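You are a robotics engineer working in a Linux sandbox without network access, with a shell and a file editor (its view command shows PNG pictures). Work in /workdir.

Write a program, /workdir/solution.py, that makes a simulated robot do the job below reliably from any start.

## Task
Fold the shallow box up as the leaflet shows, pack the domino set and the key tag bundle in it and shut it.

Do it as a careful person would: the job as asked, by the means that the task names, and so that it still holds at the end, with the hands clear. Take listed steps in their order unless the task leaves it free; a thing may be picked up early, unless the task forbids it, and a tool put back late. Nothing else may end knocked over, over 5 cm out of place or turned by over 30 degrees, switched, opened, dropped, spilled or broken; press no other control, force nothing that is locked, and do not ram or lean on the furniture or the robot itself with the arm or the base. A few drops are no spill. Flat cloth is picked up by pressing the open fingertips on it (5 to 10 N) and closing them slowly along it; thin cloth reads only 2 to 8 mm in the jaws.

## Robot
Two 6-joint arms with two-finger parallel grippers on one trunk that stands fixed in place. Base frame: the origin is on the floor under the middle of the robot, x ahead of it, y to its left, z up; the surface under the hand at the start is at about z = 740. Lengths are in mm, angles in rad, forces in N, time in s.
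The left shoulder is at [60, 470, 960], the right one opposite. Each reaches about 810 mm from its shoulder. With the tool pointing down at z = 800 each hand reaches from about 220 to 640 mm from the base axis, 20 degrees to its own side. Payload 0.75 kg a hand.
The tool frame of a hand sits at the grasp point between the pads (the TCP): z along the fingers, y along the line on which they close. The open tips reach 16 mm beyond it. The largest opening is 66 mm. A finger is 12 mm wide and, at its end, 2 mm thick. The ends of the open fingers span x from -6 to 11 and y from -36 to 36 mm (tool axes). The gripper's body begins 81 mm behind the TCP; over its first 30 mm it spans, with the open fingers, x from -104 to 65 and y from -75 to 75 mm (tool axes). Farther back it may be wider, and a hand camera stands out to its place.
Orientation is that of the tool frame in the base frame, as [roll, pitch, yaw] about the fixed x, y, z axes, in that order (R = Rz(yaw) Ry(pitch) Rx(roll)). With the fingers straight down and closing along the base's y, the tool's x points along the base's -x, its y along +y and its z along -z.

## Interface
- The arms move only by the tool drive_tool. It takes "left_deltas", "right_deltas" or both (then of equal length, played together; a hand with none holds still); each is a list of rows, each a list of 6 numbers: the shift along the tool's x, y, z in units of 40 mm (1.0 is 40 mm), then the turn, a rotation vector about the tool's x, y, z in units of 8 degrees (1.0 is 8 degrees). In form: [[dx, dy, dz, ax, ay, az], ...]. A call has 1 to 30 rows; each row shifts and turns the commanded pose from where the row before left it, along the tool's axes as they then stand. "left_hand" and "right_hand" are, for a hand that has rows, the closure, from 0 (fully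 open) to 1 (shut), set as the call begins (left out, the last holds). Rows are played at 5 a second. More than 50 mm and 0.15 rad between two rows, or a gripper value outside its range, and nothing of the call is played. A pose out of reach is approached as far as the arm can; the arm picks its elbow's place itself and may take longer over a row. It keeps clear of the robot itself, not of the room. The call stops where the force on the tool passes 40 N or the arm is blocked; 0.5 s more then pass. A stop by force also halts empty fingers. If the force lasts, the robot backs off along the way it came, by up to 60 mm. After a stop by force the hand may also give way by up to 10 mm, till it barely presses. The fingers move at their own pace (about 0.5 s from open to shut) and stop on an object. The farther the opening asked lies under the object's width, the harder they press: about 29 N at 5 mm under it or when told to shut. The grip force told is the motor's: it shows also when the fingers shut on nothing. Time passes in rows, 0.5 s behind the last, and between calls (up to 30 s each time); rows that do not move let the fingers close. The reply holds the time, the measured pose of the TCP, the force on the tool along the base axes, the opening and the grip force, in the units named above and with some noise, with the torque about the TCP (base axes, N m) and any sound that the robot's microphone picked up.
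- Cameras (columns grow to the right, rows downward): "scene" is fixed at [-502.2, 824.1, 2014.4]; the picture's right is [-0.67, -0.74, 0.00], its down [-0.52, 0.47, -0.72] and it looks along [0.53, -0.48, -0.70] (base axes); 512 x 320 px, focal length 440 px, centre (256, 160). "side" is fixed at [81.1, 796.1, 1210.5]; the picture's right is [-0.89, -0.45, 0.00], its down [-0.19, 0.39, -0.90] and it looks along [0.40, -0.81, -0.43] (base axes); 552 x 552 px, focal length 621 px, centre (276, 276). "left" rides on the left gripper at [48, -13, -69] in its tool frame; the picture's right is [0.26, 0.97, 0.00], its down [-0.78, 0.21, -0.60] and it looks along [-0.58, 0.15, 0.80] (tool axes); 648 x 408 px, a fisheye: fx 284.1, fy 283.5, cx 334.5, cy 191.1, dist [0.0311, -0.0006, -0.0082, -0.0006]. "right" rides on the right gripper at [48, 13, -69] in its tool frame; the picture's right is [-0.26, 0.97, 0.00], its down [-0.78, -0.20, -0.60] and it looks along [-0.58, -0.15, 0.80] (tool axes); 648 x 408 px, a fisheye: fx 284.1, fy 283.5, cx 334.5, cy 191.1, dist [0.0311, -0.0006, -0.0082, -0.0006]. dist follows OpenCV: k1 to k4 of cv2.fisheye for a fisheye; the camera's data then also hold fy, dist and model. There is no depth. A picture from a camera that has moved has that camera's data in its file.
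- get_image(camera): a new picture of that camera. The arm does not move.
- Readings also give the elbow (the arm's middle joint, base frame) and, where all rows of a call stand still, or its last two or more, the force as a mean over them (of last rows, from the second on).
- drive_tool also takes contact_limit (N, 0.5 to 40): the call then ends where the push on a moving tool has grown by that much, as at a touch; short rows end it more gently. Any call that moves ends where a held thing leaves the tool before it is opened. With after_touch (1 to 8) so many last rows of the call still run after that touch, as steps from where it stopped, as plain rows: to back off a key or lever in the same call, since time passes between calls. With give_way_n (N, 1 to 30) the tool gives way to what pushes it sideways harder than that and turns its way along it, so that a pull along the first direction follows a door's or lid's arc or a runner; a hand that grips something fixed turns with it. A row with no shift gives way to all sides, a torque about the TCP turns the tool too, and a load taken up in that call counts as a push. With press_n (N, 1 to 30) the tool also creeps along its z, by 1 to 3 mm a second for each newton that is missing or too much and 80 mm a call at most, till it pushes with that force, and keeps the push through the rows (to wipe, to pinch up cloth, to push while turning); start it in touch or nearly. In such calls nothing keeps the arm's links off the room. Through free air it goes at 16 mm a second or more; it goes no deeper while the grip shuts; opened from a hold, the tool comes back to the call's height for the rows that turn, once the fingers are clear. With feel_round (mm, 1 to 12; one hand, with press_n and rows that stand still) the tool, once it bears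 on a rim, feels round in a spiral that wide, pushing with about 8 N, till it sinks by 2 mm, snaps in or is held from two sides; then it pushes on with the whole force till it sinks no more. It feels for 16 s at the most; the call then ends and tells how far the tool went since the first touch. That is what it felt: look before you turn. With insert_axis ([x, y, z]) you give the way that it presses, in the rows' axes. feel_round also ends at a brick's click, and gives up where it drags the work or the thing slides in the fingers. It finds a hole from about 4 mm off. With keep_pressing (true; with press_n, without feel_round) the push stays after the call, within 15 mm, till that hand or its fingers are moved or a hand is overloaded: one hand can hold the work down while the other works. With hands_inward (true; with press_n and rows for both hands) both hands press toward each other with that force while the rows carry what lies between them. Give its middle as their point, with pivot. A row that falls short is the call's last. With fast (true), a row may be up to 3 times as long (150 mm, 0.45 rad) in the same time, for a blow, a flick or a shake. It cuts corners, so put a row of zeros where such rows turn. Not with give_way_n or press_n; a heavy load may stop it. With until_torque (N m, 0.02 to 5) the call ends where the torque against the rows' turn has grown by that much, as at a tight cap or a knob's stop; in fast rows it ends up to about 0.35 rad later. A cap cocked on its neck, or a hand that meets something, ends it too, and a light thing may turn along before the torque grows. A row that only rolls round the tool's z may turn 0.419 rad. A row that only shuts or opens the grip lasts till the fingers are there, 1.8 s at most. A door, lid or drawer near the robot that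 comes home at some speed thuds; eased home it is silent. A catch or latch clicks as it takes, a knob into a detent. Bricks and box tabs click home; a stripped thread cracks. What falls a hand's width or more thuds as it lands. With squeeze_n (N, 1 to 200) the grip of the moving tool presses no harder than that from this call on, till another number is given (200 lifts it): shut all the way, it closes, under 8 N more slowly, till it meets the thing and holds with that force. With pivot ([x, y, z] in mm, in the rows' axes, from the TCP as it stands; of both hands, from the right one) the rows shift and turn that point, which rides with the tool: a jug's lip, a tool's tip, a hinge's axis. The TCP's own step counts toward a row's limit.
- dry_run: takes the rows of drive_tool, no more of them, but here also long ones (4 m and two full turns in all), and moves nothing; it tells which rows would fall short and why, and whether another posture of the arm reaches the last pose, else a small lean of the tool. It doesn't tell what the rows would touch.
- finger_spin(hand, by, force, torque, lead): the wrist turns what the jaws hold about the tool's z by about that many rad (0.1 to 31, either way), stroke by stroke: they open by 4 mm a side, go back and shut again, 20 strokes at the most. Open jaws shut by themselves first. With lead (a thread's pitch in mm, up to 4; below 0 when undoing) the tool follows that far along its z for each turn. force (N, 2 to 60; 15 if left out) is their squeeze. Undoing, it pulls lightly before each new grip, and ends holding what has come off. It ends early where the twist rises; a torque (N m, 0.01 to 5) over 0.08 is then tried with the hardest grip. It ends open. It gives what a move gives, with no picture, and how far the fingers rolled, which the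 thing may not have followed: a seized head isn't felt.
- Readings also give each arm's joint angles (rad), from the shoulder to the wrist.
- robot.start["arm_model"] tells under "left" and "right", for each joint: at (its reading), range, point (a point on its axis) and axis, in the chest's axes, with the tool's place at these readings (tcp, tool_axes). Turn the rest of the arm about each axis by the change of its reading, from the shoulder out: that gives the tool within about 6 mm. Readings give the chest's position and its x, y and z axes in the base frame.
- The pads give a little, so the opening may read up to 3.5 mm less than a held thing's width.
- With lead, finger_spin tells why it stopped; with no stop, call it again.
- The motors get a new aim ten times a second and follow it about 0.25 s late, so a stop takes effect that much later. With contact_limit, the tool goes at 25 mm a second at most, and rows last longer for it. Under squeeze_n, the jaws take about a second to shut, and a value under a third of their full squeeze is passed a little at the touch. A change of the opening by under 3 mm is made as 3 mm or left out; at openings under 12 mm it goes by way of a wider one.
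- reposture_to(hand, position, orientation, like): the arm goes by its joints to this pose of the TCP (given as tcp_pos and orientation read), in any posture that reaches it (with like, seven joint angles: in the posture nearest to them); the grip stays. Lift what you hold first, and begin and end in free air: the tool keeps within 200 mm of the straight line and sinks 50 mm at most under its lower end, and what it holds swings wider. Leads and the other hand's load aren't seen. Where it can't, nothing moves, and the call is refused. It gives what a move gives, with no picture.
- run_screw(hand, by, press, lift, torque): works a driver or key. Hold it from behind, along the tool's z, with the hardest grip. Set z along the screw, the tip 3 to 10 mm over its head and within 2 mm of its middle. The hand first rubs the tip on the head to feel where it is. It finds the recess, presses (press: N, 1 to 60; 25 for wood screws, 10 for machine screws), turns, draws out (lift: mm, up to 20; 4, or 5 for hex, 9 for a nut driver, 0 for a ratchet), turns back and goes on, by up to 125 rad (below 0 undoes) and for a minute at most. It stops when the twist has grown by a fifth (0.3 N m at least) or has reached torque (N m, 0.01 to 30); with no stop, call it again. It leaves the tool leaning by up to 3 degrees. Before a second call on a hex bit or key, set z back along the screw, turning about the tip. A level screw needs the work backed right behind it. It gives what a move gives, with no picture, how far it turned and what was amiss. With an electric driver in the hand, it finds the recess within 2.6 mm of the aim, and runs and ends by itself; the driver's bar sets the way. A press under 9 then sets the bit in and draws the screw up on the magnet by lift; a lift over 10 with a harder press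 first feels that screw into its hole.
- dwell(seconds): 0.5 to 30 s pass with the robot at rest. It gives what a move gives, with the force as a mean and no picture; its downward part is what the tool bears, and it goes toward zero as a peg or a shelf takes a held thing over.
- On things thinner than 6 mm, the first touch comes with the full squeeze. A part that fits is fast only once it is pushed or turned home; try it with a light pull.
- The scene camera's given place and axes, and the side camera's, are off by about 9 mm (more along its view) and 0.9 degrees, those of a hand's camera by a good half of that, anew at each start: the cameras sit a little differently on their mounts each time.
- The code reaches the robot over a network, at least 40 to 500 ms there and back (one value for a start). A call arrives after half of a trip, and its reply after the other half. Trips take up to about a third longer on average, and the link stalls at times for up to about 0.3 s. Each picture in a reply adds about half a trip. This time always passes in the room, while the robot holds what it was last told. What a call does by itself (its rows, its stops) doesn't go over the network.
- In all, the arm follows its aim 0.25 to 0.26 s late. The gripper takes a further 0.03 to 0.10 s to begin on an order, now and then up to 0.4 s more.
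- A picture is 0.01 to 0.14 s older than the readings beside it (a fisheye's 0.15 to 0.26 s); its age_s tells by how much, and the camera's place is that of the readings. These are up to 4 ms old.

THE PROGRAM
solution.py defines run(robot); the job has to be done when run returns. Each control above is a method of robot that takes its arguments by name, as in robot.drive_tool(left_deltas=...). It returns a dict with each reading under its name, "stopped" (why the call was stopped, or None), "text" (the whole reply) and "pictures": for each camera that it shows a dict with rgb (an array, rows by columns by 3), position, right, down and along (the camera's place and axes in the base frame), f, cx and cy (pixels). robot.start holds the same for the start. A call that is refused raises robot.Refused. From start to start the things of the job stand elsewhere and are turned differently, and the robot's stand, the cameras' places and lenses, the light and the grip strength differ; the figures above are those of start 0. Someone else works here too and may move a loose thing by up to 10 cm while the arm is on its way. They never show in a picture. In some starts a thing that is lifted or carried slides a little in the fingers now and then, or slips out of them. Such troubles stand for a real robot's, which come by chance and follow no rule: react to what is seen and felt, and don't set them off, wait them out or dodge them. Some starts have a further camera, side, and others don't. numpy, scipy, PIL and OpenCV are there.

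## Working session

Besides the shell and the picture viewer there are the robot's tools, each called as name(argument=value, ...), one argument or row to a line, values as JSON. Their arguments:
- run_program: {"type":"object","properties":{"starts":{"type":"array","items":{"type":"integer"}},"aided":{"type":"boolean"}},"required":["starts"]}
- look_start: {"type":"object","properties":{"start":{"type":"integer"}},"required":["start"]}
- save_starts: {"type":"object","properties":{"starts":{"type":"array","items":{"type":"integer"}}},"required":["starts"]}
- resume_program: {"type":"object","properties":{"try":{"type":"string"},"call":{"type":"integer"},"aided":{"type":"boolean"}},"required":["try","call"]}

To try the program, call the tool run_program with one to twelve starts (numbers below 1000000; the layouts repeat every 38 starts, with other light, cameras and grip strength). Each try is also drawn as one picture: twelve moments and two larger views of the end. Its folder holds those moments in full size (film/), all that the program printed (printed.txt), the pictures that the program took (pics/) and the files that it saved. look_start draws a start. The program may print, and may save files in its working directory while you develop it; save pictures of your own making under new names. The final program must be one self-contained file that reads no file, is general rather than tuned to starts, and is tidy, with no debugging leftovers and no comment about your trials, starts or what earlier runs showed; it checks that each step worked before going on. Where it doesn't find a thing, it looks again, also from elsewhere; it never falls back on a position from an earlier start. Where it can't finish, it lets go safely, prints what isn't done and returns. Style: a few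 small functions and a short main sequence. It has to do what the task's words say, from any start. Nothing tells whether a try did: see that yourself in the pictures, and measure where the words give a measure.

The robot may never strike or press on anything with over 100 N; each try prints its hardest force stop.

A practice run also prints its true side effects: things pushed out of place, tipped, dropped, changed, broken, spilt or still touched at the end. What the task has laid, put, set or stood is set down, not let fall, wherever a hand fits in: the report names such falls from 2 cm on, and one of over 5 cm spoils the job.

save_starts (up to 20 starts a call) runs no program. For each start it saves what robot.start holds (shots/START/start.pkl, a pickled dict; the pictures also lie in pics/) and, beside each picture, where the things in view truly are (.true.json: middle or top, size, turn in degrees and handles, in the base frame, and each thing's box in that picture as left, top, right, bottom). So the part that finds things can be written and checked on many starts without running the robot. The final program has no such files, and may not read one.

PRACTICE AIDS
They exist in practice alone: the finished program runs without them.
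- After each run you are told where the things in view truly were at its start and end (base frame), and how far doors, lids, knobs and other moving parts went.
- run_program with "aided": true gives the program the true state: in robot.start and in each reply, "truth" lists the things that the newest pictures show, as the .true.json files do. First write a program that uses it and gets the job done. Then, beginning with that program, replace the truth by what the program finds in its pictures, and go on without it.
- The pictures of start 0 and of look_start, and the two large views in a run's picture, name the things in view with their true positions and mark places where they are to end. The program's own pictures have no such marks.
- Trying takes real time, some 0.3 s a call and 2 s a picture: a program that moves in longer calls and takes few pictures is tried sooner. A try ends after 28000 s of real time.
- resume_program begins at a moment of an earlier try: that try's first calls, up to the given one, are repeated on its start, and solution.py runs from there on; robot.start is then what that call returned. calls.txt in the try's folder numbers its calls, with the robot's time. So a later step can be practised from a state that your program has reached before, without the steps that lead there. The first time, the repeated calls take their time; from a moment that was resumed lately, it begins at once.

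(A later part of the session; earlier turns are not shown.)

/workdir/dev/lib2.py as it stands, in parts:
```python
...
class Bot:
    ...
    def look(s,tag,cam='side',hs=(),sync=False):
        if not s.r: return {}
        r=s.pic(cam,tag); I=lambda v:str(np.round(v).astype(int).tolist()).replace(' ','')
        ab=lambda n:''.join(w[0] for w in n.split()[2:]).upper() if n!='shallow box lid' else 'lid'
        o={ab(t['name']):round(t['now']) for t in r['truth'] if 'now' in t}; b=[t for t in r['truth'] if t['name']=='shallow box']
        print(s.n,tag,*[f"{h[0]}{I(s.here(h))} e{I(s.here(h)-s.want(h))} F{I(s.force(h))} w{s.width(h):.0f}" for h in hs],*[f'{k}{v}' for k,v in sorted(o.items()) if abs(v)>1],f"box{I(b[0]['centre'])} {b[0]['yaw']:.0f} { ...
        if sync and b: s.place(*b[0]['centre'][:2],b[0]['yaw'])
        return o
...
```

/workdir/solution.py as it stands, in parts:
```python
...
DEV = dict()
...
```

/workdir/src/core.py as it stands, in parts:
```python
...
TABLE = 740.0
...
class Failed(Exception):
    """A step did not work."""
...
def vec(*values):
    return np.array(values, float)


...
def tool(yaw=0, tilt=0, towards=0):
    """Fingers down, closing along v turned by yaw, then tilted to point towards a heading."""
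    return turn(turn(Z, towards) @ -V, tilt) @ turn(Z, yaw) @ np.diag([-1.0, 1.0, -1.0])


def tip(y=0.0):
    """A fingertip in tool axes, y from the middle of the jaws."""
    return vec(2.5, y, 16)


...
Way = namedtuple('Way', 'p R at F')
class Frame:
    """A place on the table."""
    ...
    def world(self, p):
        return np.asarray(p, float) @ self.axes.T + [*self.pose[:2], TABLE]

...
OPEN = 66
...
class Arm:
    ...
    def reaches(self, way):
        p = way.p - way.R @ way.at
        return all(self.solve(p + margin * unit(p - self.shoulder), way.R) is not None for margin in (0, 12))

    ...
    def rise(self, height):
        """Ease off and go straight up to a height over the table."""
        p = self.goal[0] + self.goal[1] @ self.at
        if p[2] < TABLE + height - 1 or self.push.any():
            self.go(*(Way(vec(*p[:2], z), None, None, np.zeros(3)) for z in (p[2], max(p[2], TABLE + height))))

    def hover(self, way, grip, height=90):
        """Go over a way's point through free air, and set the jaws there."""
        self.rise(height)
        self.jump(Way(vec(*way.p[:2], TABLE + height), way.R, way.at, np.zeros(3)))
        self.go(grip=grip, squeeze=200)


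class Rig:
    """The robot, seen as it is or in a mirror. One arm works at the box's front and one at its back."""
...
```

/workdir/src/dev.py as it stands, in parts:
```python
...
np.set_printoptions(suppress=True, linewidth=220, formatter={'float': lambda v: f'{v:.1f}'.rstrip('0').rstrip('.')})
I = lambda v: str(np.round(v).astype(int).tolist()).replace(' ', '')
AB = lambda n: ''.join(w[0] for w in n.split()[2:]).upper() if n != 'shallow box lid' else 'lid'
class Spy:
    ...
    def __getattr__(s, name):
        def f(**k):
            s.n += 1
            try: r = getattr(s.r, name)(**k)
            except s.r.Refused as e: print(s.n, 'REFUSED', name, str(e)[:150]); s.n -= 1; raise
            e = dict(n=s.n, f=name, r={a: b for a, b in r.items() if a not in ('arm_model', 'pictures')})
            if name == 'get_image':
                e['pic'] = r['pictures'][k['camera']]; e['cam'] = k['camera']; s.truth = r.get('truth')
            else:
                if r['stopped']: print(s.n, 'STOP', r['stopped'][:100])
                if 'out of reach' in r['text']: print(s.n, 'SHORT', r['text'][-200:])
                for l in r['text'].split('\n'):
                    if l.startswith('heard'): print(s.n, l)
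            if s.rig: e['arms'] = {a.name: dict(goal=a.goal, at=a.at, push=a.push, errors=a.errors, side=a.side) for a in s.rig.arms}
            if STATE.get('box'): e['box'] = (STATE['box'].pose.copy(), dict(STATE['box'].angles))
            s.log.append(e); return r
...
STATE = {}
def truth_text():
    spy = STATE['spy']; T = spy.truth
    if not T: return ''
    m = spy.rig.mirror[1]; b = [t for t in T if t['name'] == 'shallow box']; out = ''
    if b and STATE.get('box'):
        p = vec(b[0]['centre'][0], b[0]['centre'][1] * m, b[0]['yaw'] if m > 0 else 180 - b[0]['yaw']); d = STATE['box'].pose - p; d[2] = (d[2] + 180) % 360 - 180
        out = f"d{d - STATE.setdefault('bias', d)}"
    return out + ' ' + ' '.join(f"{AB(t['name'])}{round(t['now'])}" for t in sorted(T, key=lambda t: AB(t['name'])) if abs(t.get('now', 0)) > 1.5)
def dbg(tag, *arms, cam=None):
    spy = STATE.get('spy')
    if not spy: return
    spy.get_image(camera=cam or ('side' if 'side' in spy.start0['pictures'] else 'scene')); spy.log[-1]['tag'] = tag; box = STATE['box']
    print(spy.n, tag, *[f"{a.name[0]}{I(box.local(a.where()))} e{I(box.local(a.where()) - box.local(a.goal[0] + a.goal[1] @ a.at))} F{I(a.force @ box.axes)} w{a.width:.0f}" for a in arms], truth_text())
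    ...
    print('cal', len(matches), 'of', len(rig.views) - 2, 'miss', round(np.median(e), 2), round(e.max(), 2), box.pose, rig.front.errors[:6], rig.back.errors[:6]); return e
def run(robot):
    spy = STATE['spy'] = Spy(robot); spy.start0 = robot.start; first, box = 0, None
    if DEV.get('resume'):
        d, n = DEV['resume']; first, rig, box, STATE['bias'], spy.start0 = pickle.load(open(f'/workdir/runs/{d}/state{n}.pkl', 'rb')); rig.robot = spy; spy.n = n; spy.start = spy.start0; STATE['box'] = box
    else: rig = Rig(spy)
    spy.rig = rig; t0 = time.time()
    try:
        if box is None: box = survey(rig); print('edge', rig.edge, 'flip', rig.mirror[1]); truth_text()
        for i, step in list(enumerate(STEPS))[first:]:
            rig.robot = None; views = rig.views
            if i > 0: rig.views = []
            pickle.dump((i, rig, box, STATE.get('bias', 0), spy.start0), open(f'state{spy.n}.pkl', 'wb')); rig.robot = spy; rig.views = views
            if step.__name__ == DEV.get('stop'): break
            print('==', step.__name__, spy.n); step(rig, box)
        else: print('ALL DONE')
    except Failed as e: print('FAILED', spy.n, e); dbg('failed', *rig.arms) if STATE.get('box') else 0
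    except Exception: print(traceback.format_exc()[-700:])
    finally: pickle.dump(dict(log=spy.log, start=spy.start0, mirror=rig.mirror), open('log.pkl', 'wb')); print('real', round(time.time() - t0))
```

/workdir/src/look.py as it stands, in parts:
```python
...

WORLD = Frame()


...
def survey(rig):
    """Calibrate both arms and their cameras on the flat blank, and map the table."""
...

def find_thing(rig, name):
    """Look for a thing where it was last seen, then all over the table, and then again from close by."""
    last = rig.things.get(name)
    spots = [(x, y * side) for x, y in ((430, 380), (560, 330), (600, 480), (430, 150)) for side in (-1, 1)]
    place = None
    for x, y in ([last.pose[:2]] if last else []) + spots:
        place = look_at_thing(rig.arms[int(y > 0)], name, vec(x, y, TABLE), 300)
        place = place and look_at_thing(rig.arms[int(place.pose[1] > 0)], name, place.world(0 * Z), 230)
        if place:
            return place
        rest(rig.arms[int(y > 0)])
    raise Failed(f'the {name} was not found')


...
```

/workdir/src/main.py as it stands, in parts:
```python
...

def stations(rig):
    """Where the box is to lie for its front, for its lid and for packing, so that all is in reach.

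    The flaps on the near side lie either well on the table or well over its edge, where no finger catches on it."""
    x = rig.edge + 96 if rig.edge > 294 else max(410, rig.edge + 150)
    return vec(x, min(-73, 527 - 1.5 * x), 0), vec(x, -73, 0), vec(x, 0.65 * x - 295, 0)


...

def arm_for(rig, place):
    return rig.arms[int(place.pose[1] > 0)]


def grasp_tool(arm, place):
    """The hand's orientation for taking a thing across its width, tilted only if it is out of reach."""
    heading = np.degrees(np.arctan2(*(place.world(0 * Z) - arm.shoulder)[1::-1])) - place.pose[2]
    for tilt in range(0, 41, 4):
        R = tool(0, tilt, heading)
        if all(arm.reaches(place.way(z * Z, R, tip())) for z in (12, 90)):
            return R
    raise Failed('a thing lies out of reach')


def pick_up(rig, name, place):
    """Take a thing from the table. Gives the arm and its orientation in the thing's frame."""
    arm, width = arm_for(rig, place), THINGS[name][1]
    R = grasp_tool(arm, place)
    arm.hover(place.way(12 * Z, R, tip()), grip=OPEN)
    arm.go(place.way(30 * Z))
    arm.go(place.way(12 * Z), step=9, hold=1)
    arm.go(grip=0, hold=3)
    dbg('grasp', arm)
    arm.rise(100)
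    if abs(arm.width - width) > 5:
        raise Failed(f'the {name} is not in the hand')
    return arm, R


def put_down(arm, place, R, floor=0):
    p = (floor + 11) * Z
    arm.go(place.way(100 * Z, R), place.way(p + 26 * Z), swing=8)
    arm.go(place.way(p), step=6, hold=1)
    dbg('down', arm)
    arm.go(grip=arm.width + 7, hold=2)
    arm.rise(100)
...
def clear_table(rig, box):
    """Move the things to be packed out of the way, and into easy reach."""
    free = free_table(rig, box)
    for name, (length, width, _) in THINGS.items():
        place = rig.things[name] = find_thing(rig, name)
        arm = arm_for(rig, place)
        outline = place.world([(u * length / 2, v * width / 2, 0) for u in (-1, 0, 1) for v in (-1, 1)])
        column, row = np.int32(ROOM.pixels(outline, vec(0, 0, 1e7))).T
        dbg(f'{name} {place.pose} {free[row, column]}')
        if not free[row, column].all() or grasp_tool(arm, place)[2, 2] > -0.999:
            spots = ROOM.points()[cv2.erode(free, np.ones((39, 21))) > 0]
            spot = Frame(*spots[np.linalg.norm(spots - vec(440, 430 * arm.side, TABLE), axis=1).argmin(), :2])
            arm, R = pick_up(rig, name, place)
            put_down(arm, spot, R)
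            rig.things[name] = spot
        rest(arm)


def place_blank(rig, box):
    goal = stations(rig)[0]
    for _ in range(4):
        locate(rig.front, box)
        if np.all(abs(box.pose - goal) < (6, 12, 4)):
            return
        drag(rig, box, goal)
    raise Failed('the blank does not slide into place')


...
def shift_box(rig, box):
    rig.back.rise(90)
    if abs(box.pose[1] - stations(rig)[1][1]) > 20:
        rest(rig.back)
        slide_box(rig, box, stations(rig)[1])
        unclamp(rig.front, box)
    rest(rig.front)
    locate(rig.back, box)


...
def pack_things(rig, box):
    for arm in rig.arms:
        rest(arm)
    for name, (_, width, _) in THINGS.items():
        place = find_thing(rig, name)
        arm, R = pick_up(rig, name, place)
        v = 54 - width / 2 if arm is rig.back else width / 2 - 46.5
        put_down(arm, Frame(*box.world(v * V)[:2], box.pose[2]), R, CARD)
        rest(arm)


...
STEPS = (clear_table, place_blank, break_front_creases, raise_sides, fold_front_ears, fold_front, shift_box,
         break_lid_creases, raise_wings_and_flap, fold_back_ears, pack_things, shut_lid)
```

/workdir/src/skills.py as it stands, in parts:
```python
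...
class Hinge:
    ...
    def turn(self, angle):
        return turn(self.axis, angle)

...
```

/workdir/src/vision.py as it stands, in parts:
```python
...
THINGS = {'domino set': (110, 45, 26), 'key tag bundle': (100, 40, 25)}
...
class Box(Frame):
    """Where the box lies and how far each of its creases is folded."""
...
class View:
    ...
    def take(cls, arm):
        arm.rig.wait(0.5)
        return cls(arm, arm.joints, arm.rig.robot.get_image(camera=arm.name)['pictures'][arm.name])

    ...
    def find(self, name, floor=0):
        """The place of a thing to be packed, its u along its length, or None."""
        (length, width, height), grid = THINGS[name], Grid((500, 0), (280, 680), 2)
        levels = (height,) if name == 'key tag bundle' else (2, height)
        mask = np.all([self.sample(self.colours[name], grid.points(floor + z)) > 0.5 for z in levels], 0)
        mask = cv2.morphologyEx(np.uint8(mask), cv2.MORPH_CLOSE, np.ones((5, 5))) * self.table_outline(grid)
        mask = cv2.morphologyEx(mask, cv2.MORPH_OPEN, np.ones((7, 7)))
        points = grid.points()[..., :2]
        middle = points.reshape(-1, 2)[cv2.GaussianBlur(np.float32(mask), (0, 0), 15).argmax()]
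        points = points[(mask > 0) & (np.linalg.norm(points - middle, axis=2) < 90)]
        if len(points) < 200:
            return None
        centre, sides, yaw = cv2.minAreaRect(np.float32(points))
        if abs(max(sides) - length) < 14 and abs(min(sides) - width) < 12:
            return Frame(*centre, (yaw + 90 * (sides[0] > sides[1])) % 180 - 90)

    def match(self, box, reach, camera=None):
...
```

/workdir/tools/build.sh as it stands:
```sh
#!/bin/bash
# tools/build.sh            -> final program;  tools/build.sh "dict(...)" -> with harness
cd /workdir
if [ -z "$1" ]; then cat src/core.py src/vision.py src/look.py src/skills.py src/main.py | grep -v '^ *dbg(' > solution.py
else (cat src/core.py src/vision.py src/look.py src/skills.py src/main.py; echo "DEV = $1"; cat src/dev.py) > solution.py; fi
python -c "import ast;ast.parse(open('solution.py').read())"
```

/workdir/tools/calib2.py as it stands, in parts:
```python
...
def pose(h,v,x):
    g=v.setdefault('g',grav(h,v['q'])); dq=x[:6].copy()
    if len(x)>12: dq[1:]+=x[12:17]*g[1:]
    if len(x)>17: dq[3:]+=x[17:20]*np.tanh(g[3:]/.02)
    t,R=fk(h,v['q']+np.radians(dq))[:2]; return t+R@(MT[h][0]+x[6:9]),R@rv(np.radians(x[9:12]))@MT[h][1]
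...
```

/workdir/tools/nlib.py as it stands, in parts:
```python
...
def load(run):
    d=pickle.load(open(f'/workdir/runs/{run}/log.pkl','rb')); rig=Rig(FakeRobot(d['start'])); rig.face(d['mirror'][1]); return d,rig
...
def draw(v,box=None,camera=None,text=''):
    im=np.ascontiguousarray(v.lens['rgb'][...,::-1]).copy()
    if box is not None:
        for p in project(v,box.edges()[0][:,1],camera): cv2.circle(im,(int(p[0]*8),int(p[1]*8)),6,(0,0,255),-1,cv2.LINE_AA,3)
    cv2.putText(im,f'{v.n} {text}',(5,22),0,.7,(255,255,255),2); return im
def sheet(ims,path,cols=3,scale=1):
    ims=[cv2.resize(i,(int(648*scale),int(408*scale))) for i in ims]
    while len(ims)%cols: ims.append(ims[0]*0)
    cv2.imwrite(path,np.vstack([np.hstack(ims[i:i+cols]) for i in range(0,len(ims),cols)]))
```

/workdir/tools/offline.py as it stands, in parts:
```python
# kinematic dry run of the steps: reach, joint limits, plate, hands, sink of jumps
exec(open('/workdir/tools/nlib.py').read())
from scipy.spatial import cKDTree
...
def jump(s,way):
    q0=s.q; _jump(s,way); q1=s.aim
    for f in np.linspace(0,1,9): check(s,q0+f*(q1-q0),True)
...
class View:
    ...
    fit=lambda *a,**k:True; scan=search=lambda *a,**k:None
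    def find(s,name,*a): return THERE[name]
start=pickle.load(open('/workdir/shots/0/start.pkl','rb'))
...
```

```bash
cd /workdir; python - <<'EOF'
s=open('src/main.py').read()
s=s.replace("""    x = rig.edge + 96 if rig.edge > 294 else max(410, rig.edge + 150)
    return vec(x, min(-73, 527 - 1.5 * x), 0), vec(x, -73, 0), vec(x, 0.65 * x - 295, 0)
""","""    x = np.clip(402, rig.edge + 86, rig.edge + 96) if rig.edge > 290 else max(410, rig.edge + 150)
    beyond = max(0, x - 400)
    return vec(x, -85 - 1.5 * beyond, 0), vec(x, -85 + 0.75 * beyond, 0), vec(400 + 0.9 * beyond, -20 + 0.3 * beyond, 0)
""")
s=s.replace("abs(box.pose[1] - stations(rig)[1][1]) > 20","abs(box.pose[1] - stations(rig)[1][1]) > 30")
s=s.replace("        R = tool(0, tilt, heading)\n","        R = turn(turn(Z, heading) @ -V, tilt) @ GRASP\n")
s=s.replace("grasp_tool(arm, place)[2, 2] > -0.999","not np.allclose(grasp_tool(arm, place), GRASP)")
s=s.replace("def stations(rig):","GRASP = tool(0, 10)\n\n\ndef stations(rig):").replace("< (6, 12, 4)","< (4, 10, 3)")
open('src/main.py','w').write(s)
s=open('src/dev.py').read()
a=s.index('def run(robot):')
s=s[:a]+'''def save_state(i, rig, box, spy):
    arms = [{k: v for k, v in a.__dict__.items() if k != 'rig'} for a in rig.arms]
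    views = [(v.arm.side, v.joints, v.lens) for v in rig.views] if i == 0 else []
    rest = {k: v for k, v in rig.__dict__.items() if k not in ('robot', 'front', 'back', 'arms', 'views', 'things')}
    pickle.dump(dict(i=i, arms=arms, views=views, rig=rest, things={k: v.pose for k, v in rig.things.items()}, box=box.__dict__, bias=STATE.get('bias', 0), start0=spy.start0), open(f'state{spy.n}.pkl', 'wb'))
def load_state(d, n, spy):
    S = pickle.load(open(f'/workdir/runs/{d}/state{n}.pkl', 'rb')); spy.start = spy.start0 = S['start0']; spy.n = n; rig = Rig(spy); rig.__dict__.update(S['rig'])
    for a, v in zip(rig.arms, S['arms']): a.__dict__.update(v)
    rig.views = [View(rig.arms[int(s > 0)], j, l) for s, j, l in S['views']]; rig.things = {k: Frame(*v) for k, v in S['things'].items()}
    box = STATE['box'] = Box(); box.__dict__.update(S['box']); STATE['bias'] = S['bias']; return S['i'], rig, box
def run(robot):
    spy = STATE['spy'] = Spy(robot); spy.start0 = robot.start; first, box = 0, None
    if DEV.get('resume'): first, rig, box = load_state(*DEV['resume'], spy)
    else: rig = Rig(spy)
    spy.rig = rig; t0 = time.time()
    try:
        if box is None: box = survey(rig); print('edge', rig.edge, 'flip', rig.mirror[1]); truth_text()
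        for i, step in list(enumerate(STEPS))[first:]:
            save_state(i, rig, box, spy)
            if step.__name__ == DEV.get('stop'): break
            print('==', step.__name__, spy.n); step(rig, box)
        else: print('ALL DONE')
    except Failed as e: print('FAILED', spy.n, e); dbg('failed', *rig.arms) if STATE.get('box') else 0
    except Exception: print(traceback.format_exc()[-700:])
    finally: pickle.dump(dict(log=spy.log, start=spy.start0, mirror=rig.mirror), open('log.pkl', 'wb')); print('real', round(time.time() - t0))
'''
s=s.replace('''    return out + ' ' + ' '.join(f"{AB(t['name'])}{round(t['now'])}" for t in sorted(T, key=lambda t: AB(t['name'])) if abs(t.get('now', 0)) > 1.5)''','''    seen = STATE.setdefault('seen', {}); new = {AB(t['name']): round(t['now']) for t in T if 'now' in t}
    new = {k: v for k, v in sorted(new.items()) if abs(v - seen.get(k, 0)) > 1.5}; seen.update(new)
    return out + ' ' + ' '.join(f'{k}{v}' for k, v in new.items())''')
s=s.replace("e['pic'] = r['pictures'][k['camera']]; e['cam'] = k['camera']; s.truth = r.get('truth')","e['pic'] = r['pictures'][k['camera']]; e['cam'] = k['camera']; s.truth = r.get('truth')")
s=s.replace("""out = f"d{d - STATE.setdefault('bias', d)}\"""","""out = f"d{d - STATE.setdefault('bias', d)}" if not short else ''""").replace("def truth_text():","def truth_text(short=False):").replace("for a in arms], truth_text())","for a in arms], truth_text(True))")
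open('src/dev.py','w').write(s)
EOF
python tools/offline.py; tools/build.sh "dict()"
```

```text
edge 296 (-5, 0, 0) calls 203
   raise_sides sweep r plate 3.0 fish
   fold_front_ears twist_ear hands 10.0 d405-rail
FAILED raise_sides the right hand cannot reach [ 544. -129.  830.]
edge 310 (5, 10, 3) calls 193
   fold_front_ears twist_ear hands 10.0 d405-rail
edge 258 (5, -10, -3) calls 212
   fold_front_ears twist_ear hands 10.0 d405-rail
edge 355 (0, 0, 0) calls 212
   fold_front_ears twist_ear hands 10.0 d405-rail
FAILED raise_sides the right hand cannot reach [ 590. -198.  830.]
edge 362 (5, 10, 3) calls 202
   fold_front_ears twist_ear hands 10.0 d405-rail
```

run_program(
  starts=[0],
  aided=true,
)

```text
start 0: the program ran to its end; ended at 127 s after 107 calls; force stops 0; side effects: none; picture: runs/059_start0/film.png
truly, at the start (base frame, mm): shallow box middle [425.0, 19.0, 741.0], turned -1.0 degrees; domino set middle [440.0, -317.0, 753.0], turned -164.0 degrees; shallow box inside top [425.0, 21.0, 743.0], turned -1.0 degrees; key tag bundle middle [505.0, 373.0, 752.0], turned 163.0 degrees; shallow box left front ear middle [321.0, -86.0, 741.0], turned to -0.0 degrees (shut 90.0, open 0.0); shallow box front wall middle [423.0, -87.0, 741.0], turned to -0.0 degrees (shut 90.0, open 0.0); shallow box wall top middle [422.0, -116.0, 741.0], turned to -0.0 degrees (shut 90.0, open 0.0); shallow box inner wall middle [421.0, -144.0, 741.0], turned to 0.0 degrees (shut 90.0, open 0.0); shallow box left side middle [323.0, 22.0, 741.0], turned to -0.0 degrees (shut 90.0, open 0.0); shallow box right front ear middle [524.0, -90.0, 741.0], turned to -0.0 degrees (shut 90.0, open 0.0); shallow box left back ear middle [326.0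, 128.0, 741.0], turned to 0.0 degrees (shut 90.0, open 0.0); shallow box right side middle [527.0, 17.0, 741.0], turned to -0.0 degrees (shut 90.0, open 0.0); shallow box back wall middle [427.0, 126.0, 741.0], turned to -0.0 degrees (shut 90.0, open 0.0); shallow box left lid wing middle [339.0, 233.0, 741.0], turned to 0.0 degrees (shut 90.0, open 0.0); shallow box lid middle [430.0, 228.0, 741.0], turned to 0.0 degrees (shut 90.0, open 0.0); shallow box right back ear middle [529.0, 123.0, 741.0], turned to 0.0 degrees (shut 90.0, open 0.0)
truly, at the end (base frame, mm): shallow box middle [425.0, 19.0, 741.0], turned -1.0 degrees; domino set middle [440.0, -317.0, 753.0], turned -164.0 degrees; shallow box inside top [425.0, 21.0, 743.0], turned -1.0 degrees; key tag bundle middle [505.0, 373.0, 752.0], turned 163.0 degrees; shallow box lid flap middle [432.0, 324.0, 741.0], turned to 0.0 degrees (shut 90.0, open 0.0); shallow box left lid wing middle [339.0, 233.0, 741.0], turned to 0.0 degrees (shut 90.0, open 0.0); shallow box lid middle [430.0, 228.0, 741.0], turned to 0.0 degrees (shut 90.0, open 0.0); shallow box right lid wing middle [521.0, 229.0, 741.0], turned to 0.0 degrees (shut 90.0, open 0.0); shallow box left back ear middle [326.0, 128.0, 741.0], turned to 0.0 degrees (shut 90.0, open 0.0); shallow box inner wall middle [421.0, -144.0, 741.0], turned to 0.0 degrees (shut 90.0, open 0.0); shallow box back wall middle [427.0, 126.0, 741.0], turned to -0.0 degrees (shut 90.0, open 0.0); shallow box wall top middle [422.0, -116.0, 741.0], turned to -0.0 degrees (shut 90.0, open 0.0); shallow box left front ear middle [321.0, -86.0, 741.0], turned to -0.0 degrees (shut 90.0, open 0.0); shallow box front wall middle [423.0, -87.0, 741.0], turned to -0.0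 degrees (shut 90.0, open 0.0); shallow box right back ear middle [529.0, 123.0, 741.0], turned to 0.0 degrees (shut 90.0, open 0.0)
truly, parts that move: shallow box left front ear turns from 90 (shut) to 0 (open) degrees: -0 at the start, -0 to -0 on the way, -0 at the end; shallow box front wall turns from 90 (shut) to 0 (open) degrees: -0 at the start, -0 to -0 on the way, -0 at the end; shallow box wall top turns from 90 (shut) to 0 (open) degrees: -0 at the start, -0 to -0 on the way, -0 at the end; shallow box inner wall turns from 90 (shut) to 0 (open) degrees: 0 at the start, 0 to 0 on the way, 0 at the end; shallow box left side turns from 90 (shut) to 0 (open) degrees: -0 at the start, -0 to -0 on the way, -0 at the end; shallow box right front ear turns from 90 (shut) to 0 (open) degrees: -0 at the start, -0 to -0 on the way, -0 at the end; shallow box left back ear turns from 90 (shut) to 0 (open) degrees: 0 at the start, 0 to 0 on the way, 0 at the end; shallow box right side turns from 90 (shut) to 0 (open) degrees: -0 at the start, -0 to -0 on the way, -0 at the end
cal 16 of 18 miss 0.22 0.46 [427.1 22.9 -0.8] [0.2 0.2 -0.6 0.7 -0.8 -2.9] [-0.1 -0.4 0.3 -1 0.4 -2.4]
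cal 20 of 18 miss 0.23 0.51 [426.8 22.7 -0.9] [0.2 0.2 -0.6 0.6 -0.8 -2.8] [-0.1 -0.4 0.3 -0.9 0.4 -2.5]
edge 308.0 flip 1.0
== clear_table 68
FAILED 106 the domino set was not found
107 failed r[-108,-423,249] e[2,2,-1] F[2,0,0] w0 l[-120,374,250] e[2,-2,0] F[2,0,0] w0  
real 82
```

```bash
cd /workdir; cat > /tmp/a.py <<'EOF'
exec(open('/workdir/tools/nlib.py').read())
d,rig=load('059_start0'); vs=[v for v in views(d,rig) if v.n>68]
for a in rig.arms: a.errors=vs[0].e['arms'][a.name]['errors']
rig.edge=308; ims=[]
for v in vs[:6]:
    im=draw(v); im2=im.copy(); im2[v.colours['domino set']]=(255,0,255); im2[v.colours['key tag bundle']]=(0,255,0); ims+=[im,im2]
    print(v.n,[(lambda p:p and p.pose)(v.find(n)) for n in THINGS])
sheet(ims,'/workdir/v/a.png',4,.7)
EOF
python /tmp/a.py
```

```text
71 [array([ 445.02, -313.65,   16.93]), None]
74 [None, None]
78 [None, None]
82 [None, None]
86 [None, array([503.73, 374.08, -16.19])]
90 [None, None]
```

View /workdir/v/a.png

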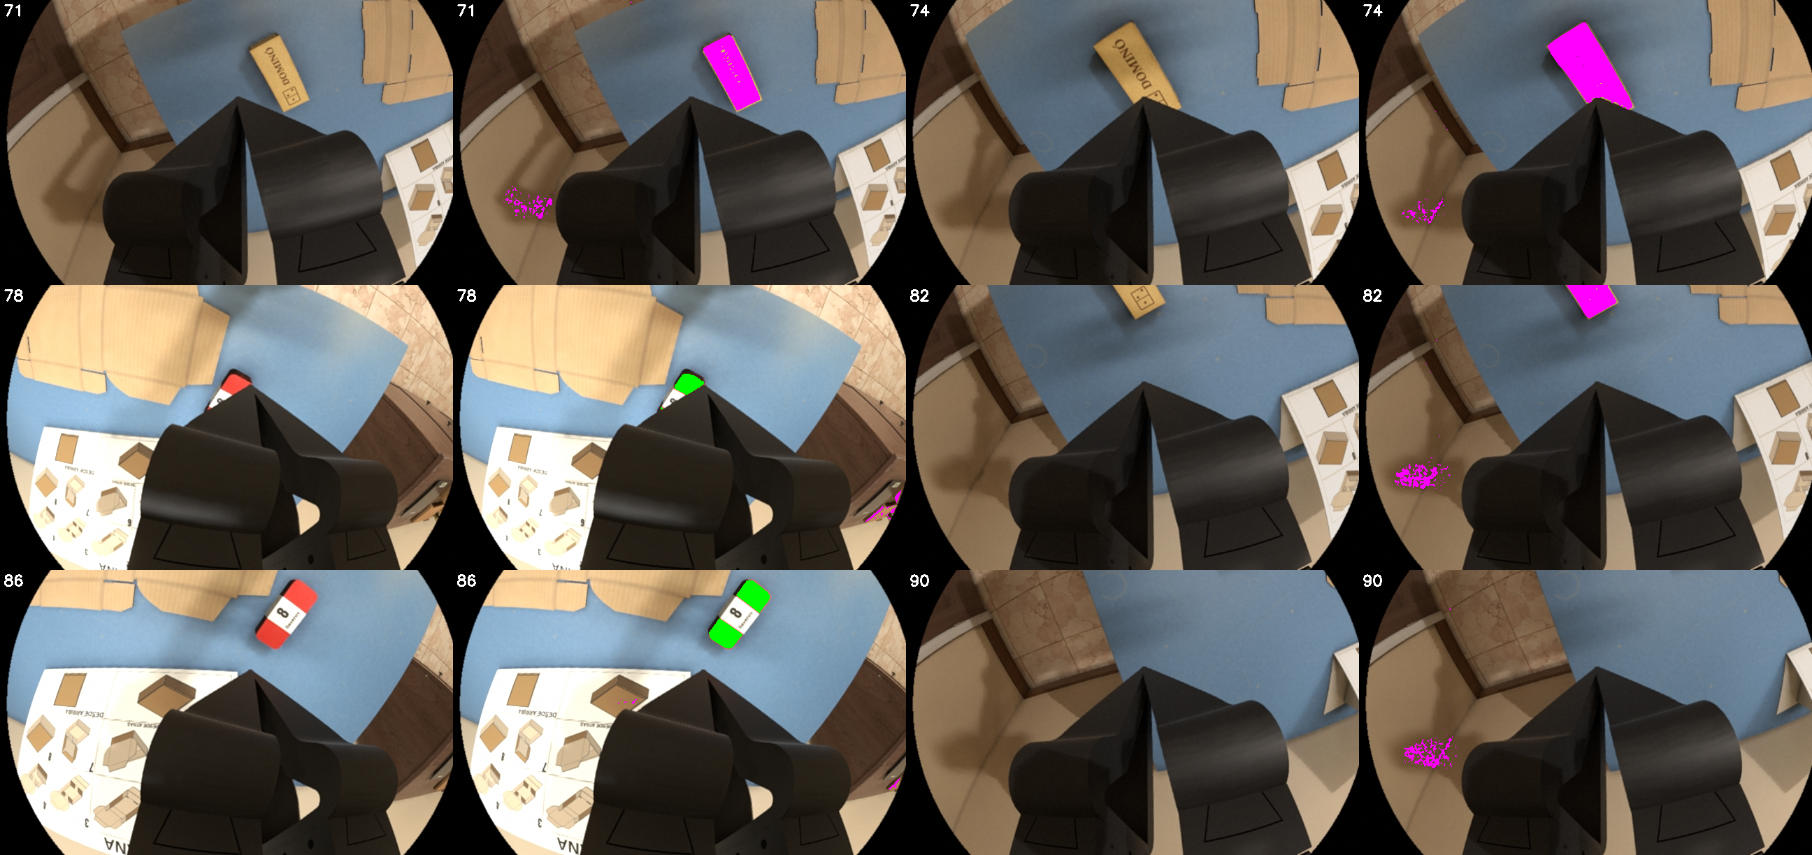

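```bash
cd /workdir; python - <<'EOF'
s=open('src/vision.py').read()
s=s.replace('''        """The place of a thing to be packed, its u along its length, or None."""''','''        """The place of a thing to be packed, its u along its length, or None; and whether all of it shows."""''')
s=s.replace('''        if len(points) < 200:
            return None
        centre, sides, yaw = cv2.minAreaRect(np.float32(points))
        if abs(max(sides) - length) < 14 and abs(min(sides) - width) < 12:
            return Frame(*centre, (yaw + 90 * (sides[0] > sides[1])) % 180 - 90)
''','''        if len(points) < 120:
            return None, False
        centre, sides, yaw = cv2.minAreaRect(np.float32(points))
        whole = abs(max(sides) + 2 - length) < 8 and abs(min(sides) + 2 - width) < 10
        return Frame(*centre, (yaw + 90 * (sides[0] > sides[1])) % 180 - 90), whole
''')
open('src/vision.py','w').write(s)
s=open('src/look.py').read()
i=s.index('def find_thing')
s=s[:i]+'''def arm_for(rig, place):
    return rig.arms[int(place.pose[1] > 0)]


def grasp_tool(arm, place):
    """The hand's orientation for taking a thing across its width, leaning outward if the thing lies far off."""
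    heading = np.degrees(np.arctan2(*(place.world(0 * Z) - arm.shoulder)[1::-1])) - place.pose[2]
    choices = [turn(turn(Z, heading) @ -V, tilt) @ GRASP for tilt in range(0, 41, 4)]
    return next((R for R in choices if all(arm.reaches(place.way(z * Z, R, tip())) for z in (12, 110))), choices[-1])


def look_down(arm, place, height):
    """Look at a place between the open fingers."""
    way = place.way((22 - 0.39 * height) * U, grasp_tool(arm, place), tip())
    arm.hover(way, OPEN, height)
    return View.take(arm)


def find_thing(rig, name):
    """Look for a thing where it was last seen, then all over the table. The hand ends up over it."""
    spots = [Frame(x, y * side) for x, y in ((460, 380), (600, 330), (580, 500), (430, 180)) for side in (-1, 1)]
    for place in filter(None, [rig.things.get(name), *spots]):
        for height in (230, 110, 110, 150, 110)[place not in spots:]:
            arm, last = arm_for(rig, place), place
            place, whole = look_down(arm, place, height).find(name)
            if not place or arm_for(rig, place) is not arm:
                break
            if whole and height < 200 and np.linalg.norm((place.pose - last.pose)[:2]) < 25:
                rig.things[name] = place
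                return place
        rest(arm)
    raise Failed(f'the {name} was not found')


'''
s=s.replace("WORLD = Frame()\n","WORLD, GRASP = Frame(), tool(0, 10)\n")
open('src/look.py','w').write(s)
s=open('src/main.py').read()
s=s.replace("GRASP = tool(0, 10)\n\n\n","")
a=s.index('def arm_for'); b=s.index('def pick_up')
s=s[:a]+s[b:]
s=s.replace("place = rig.things[name] = find_thing(rig, name)","place = find_thing(rig, name)")
open('src/main.py','w').write(s)
s=open('src/core.py').read()
s=s.replace("""        self.rise(height)
        self.jump(Way(vec(*way.p[:2], TABLE + height)""","""        self.rise(min(height, 110))
        self.jump(Way(vec(*way.p[:2], TABLE + height)""")
open('src/core.py','w').write(s)
s=open('tools/offline.py').read()
s=s.replace("return THERE[name]","return THERE[name],True")
open('tools/offline.py','w').write(s)
EOF
tools/build.sh "dict(resume=('059_start0',68))"
```

```text
(no output)
```

resume_program(
  try="059_start0",
  call=68,
  aided=true,
)

```text
start 0: the program ran to its end; ended at 815 s after 442 calls; force stops 0; side effects: none; picture: runs/060_start0/film.png
truly, at the start (base frame, mm): shallow box middle [425.0, 19.0, 741.0], turned -1.0 degrees; domino set middle [440.0, -317.0, 753.0], turned -164.0 degrees; shallow box inside top [425.0, 21.0, 743.0], turned -1.0 degrees; key tag bundle middle [505.0, 373.0, 752.0], turned 163.0 degrees; shallow box left front ear middle [321.0, -86.0, 741.0], turned to -0.0 degrees (shut 90.0, open 0.0); shallow box front wall middle [423.0, -87.0, 741.0], turned to -0.0 degrees (shut 90.0, open 0.0); shallow box wall top middle [422.0, -116.0, 741.0], turned to -0.0 degrees (shut 90.0, open 0.0); shallow box inner wall middle [421.0, -144.0, 741.0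], turned to 0.0 degrees (shut 90.0, open 0.0); shallow box left side middle [323.0, 22.0, 741.0], turned to -0.0 degrees (shut 90.0, open 0.0); shallow box right front ear middle [524.0, -90.0, 741.0], turned to -0.0 degrees (shut 90.0, open 0.0); shallow box left back ear middle [326.0, 128.0, 741.0], turned to 0.0 degrees (shut 90.0, open 0.0); shallow box right side middle [527.0, 17.0, 741.0], turned to -0.0 degrees (shut 90.0, open 0.0); shallow box back wall middle [427.0, 126.0, 741.0], turned to -0.0 degrees (shut 90.0, open 0.0); shallow box left lid wing middle [339.0, 233.0, 741.0], turned to 0.0 degrees (shut 90.0, open 0.0); shallow box lid middle [430.0, 228.0, 741.0], turned to 0.0 degrees (shut 90.0, open 0.0); shallow box right back ear middle [529.0, 123.0, 741.0], turned to 0.0 degrees (shut 90.0, open 0.0)
truly, at the end (base frame, mm): shallow box middle [402.0, -28.0, 741.0], turned 1.0 degrees; domino set middle [401.0, -54.0, 756.0], turned -179.0 degrees; shallow box inside top [402.0, -26.0, 743.0], turned 1.0 degrees; key tag bundle middle [402.0, 4.0, 755.0], turned -179.0 degrees; shallow box wall top middle [403.0, -107.0, 792.0], turned to 87.5 degrees (shut 90.0, open 0.0); shallow box front wall middle [403.0, -110.0, 767.0], turned to 89.4 degrees (shut 90.0, open 0.0); shallow box inner wall middle [403.0, -103.0, 767.0], turned to 91.7 degrees (shut 90.0, open 0.0); shallow box lid flap middle [403.0, -98.0, 765.0], turned to 85.3 degrees (shut 90.0, open 0.0); shallow box right front ear middle [505.0, -134.0, 745.0], turned to -0.0 degrees (shut 90.0, open 0.0); shallow box left back ear middle [353.0, 50.0, 767.0], turned to 89.5 degrees (shut 90.0, open 0.0); shallow box back wall middle [401.0, 55.0, 767.0], turned to 87.7 degrees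 (shut 90.0, open 0.0); shallow box left side middle [326.0, -29.0, 767.0], turned to 89.6 degrees (shut 90.0, open 0.0); shallow box left lid wing middle [334.0, -24.0, 770.0], turned to 102.4 degrees (shut 90.0, open 0.0); shallow box lid middle [402.0, -21.0, 789.0], turned to 94.5 degrees (shut 90.0, open 0.0)
truly, parts that move: shallow box left front ear turns from 90 (shut) to 0 (open) degrees: -0 at the start, -24.5 to 146.7 on the way, 89.6 at the end; shallow box front wall turns from 90 (shut) to 0 (open) degrees: -0 at the start, -0.1 to 91.7 on the way, 89.4 at the end; shallow box wall top turns from 90 (shut) to 0 (open) degrees: -0 at the start, -0 to 98.6 on the way, 87.5 at the end; shallow box inner wall turns from 90 (shut) to 0 (open) degrees: 0 at the start, -0.3 to 109.4 on the way, 91.7 at the end; shallow box left side turns from 90 (shut) to 0 (open) degrees: -0 at the start, -0.1 to 143.9 on the way, 89.6 at the end; shallow box right front ear turns from 90 (shut) to 0 (open) degrees: -0 at the start, -0 to -0 on the way, -0 at the end; shallow box left back ear turns from 90 (shut) to 0 (open) degrees: 0 at the start, -32.2 to 172 on the way, 89.5 at the end; shallow box right side turns from 90 (shut) to 0 (open) degrees: -0 at the start, -0 to 8.6 on the way, 8.5 at the end
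,2,1] F[-3,-5,1] w20  FW91 IW31 LFE90 WT12
264 rolled r[-1,-61,46] e[-1,4,1] F[-1,1,5] w20  IW36 LS91 WT90
268 at [410.3 -83.5 1.5] front=55 top=52 inner=16 | d[0.5 -2.3 0.3] FW52 IW22 LFE87 LS86 WT48
277 STOP stopped in row 4 (right hand): the held thing left the tool; the commanded pose is now the measured 
281 deep r[-5,-82,4] e[-5,1,-1] F[-4,-3,10] w32  FW90 IW54 LFE90 LS90 WT98
283 pinched r[-5,-76,3] e[-5,3,-2] F[-4,-1,-1] w8  IW109 WT71
288 tucked  IW102 WT77
292 heard: click, click
295 pressed r[2,-77,53] e[2,0,3] F[1,0,28] w0  IW90 WT89
300 at [411.8 -80.1 2.5] front=90 | d[0 0.1 0.3] 
== shift_box 300
306 at [411.7 -80.5 2.5] | d[-0 -0.2 0.4] 
== break_lid_creases 306
318 prise 5 -0.7 -11.3  RLW5
323 at [412.4 -80.5 3] w+=5 | d[0.7 -0.2 0.8] 
330 prise 0 6.2 -2.2  LLW50
335 at [413.5 -82.4 2.8] w-=17 | d[0.7 -0.1 0.6] LLW21
347 prise 5 6.5 -1.6  LF46
352 at [415.5 -84 2.7] flap=18 | d[0.7 0.3 0.5] LF19
== raise_wings_and_flap 352
362 swept l[27,246,4] e[-9,1,-10] F[0,-1,14] w0  
367 at [419.9 -81.4 5] w+=100 | d[1.2 0.8 0.9] 
373 swept l[-36,250,7] e[0,5,-7] F[-4,4,15] w0  LLW172
378 at [416.8 -83.8 3.7] w-=137 | d[0 0.4 0.5] LLW103
384 swept l[-1,275,31] e[-1,-1,-1] F[0,3,2] w0  LF111
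389 at [417.6 -85.3 3.5] flap=64 | d[0.8 -1 0.4] LF65
== fold_back_ears 389
400 at [403.3 -20.5 0.3] | d[0.5 -1.3 0.1] IW92
406 pushed l[72,53,55] e[14,7,6] F[0,1,0] w0  
414 pushed l[-63,41,52] e[-5,-4,3] F[1,3,4] w0  LBE172
419 at [401.2 -20.8 0.3] be+=-4 be-=103 | d[-1.5 -0.6 0.1] LBE103
== pack_things 421
434 grasp r[37,-414,11] e[0,-1,-1] F[-1,0,3] w44  
438 down r[-1,-23,16] e[-1,1,2] F[0,1,1] w44  
452 grasp l[40,449,11] e[0,-1,-1] F[0,0,5] w40  
456 down l[-1,32,17] e[-1,-2,3] F[0,-1,0] w40  
== shut_lid 460
463 at [402.8 -21.4 0.3] | d[0 -1.1 0.2] 
475 lifted l[1,208,169] e[1,0,1] F[-2,1,0] w2  LF69 lid13
480 60 l[0,169,151] e[0,-1,0] F[-1,1,0] w0  LF65 lid11
487 65 l[-3,20,83] e[-3,-3,3] F[0,-1,3] w0 r[3,-86,31] e[3,0,1] F[-1,-2,0] w0  BW91 lid66
490 cup r[-1,-85,95] e[-1,1,1] F[1,1,2] w58 l[-2,21,81] e[-2,-2,1] F[0,0,1] w0  lid68
494 push -0.7 r[5,-67,75] e[5,-6,0] F[-3,-6,2] w58 l[-1,82,33] e[-1,-2,1] F[0,4,1] w0  BW87 LBE96 LF109 lid76
496 in r[5,-69,55] e[5,-6,-2] F[4,0,-1] w58 l[-1,81,34] e[-1,-3,2] F[-1,3,1] w0  LBE89 lid84
499 free r[-1,-37,74] e[-1,3,0] F[2,4,-1] w58 l[1,84,32] e[1,0,0] F[-1,1,1] w0  LF92
501 press 1 r[0,-41,54] e[0,2,1] F[0,2,2] w58  LF87 lid92
503 press 2 r[0,-43,51] e[0,0,-2] F[1,1,2] w58  lid94
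510 end  LF85
ALL DONE
real 679
```

```bash
cd /workdir; head -48 runs/060_start0/printed.txt
```

```text
== clear_table 68
77 domino set [444.4 -313.5 16.5] [1 0 0 0 0 0]  
83 grasp r[23,-337,11] e[0,-1,-1] F[0,0,7] w44  
87 down r[20,-457,11] e[0,-3,0] F[1,0,6] w44  
105 key tag bundle [502.4 375.8 -16.9] [1 1 0 1 0 1]  
111 grasp l[70,353,12] e[0,-1,0] F[0,0,7] w40  
115 down l[7,407,12] e[0,1,1] F[1,1,4] w40  
== place_blank 119
122 at [425 23.1 -0.8] | d[-1.8 0.3 0.1] 
129 dragged r[-23,-150,7] e[-4,7,4] F[2,4,7] w66  
135 at [407.4 -73.6 -0.6] | d[0.7 0.7 0.2] 
142 dragged r[-6,-53,7] e[-2,5,4] F[2,5,8] w66  
148 at [402.7 -85.7 -0.3] | d[1 -0.4 0.6] 
== break_front_creases 148
159 STOP stopped in row 15 (right hand): the held thing left the tool; the commanded pose is now the measured
162 prise 5 -1.6 -11.0  RS6
167 at [400.6 -85.3 -1.4] s+=6 | d[0.8 0 0.5] 
174 prise 0 4.9 -3.0  LS48
179 at [403.2 -86.2 -2] s-=20 | d[-0.6 0.1 0.9] LS19
191 prise 5 7.4 2.2  IW39 WT10
196 at [405.2 -86.5 -2] inner=15 | d[0.5 -1.2 -0.1] IW14 WT2
== raise_sides 196
206 swept r[23,-61,3] e[-9,-3,-13] F[1,0,8] w0  RS9
211 at [403.9 -87.2 -3.2] s+=86 fe+=-45 be+=49 | d[1.2 -0.9 0.7] 
217 swept r[-41,-54,20] e[-9,4,3] F[-9,-6,25] w0  LBE-32 LFE-21 LS144
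222 at [409.5 -82.2 1.2] s-=134 fe-=-16 be-=-35 | d[-0.3 -0.9 0.1] LBE-16 LFE-8 LS85
== fold_front_ears 222
227 ear r[89,-111,23] e[-1,0,0] F[0,0,0] w0  
230 twisted r[60,-45,23] e[1,2,1] F[-1,-2,1] w0  
236 at [409.4 -82.3 1.2] s+=87 fe+=3 | d[-0.4 -1 0.1] 
241 ear r[-90,-110,22] e[0,1,-1] F[0,0,7] w2  LFE-24 LS89
244 twisted r[-57,-48,23] e[3,-2,1] F[1,1,-4] w2  LFE147
250 at [409.9 -81.4 1.5] s-=137 fe-=87 | d[0.1 -0.1 0.4] LFE87 LS86
== fold_front 250
257 wall up r[-2,-59,85] e[-2,2,1] F[-3,-5,1] w20  FW91 IW31 LFE90 WT12
264 rolled r[-1,-61,46] e[-1,4,1] F[-1,1,5] w20  IW36 LS91 WT90
268 at [410.3 -83.5 1.5] front=55 top=52 inner=16 | d[0.5 -2.3 0.3] FW52 IW22 LFE87 LS86 WT48
277 STOP stopped in row 4 (right hand): the held thing left the tool; the commanded pose is now the measured 
281 deep r[-5,-82,4] e[-5,1,-1] F[-4,-3,10] w32  FW90 IW54 LFE90 LS90 WT98
283 pinched r[-5,-76,3] e[-5,3,-2] F[-4,-1,-1] w8  IW109 WT71
288 tucked  IW102 WT77
292 heard: click, click
295 pressed r[2,-77,53] e[2,0,3] F[1,0,28] w0  IW90 WT89
300 at [411.8 -80.1 2.5] front=90 | d[0 0.1 0.3] 
== shift_box 300
306 at [411.7 -80.5 2.5] | d[-0 -0.2 0.4] 
== break_lid_creases 306
318 prise 5 -0.7 -11.3  RLW5
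```

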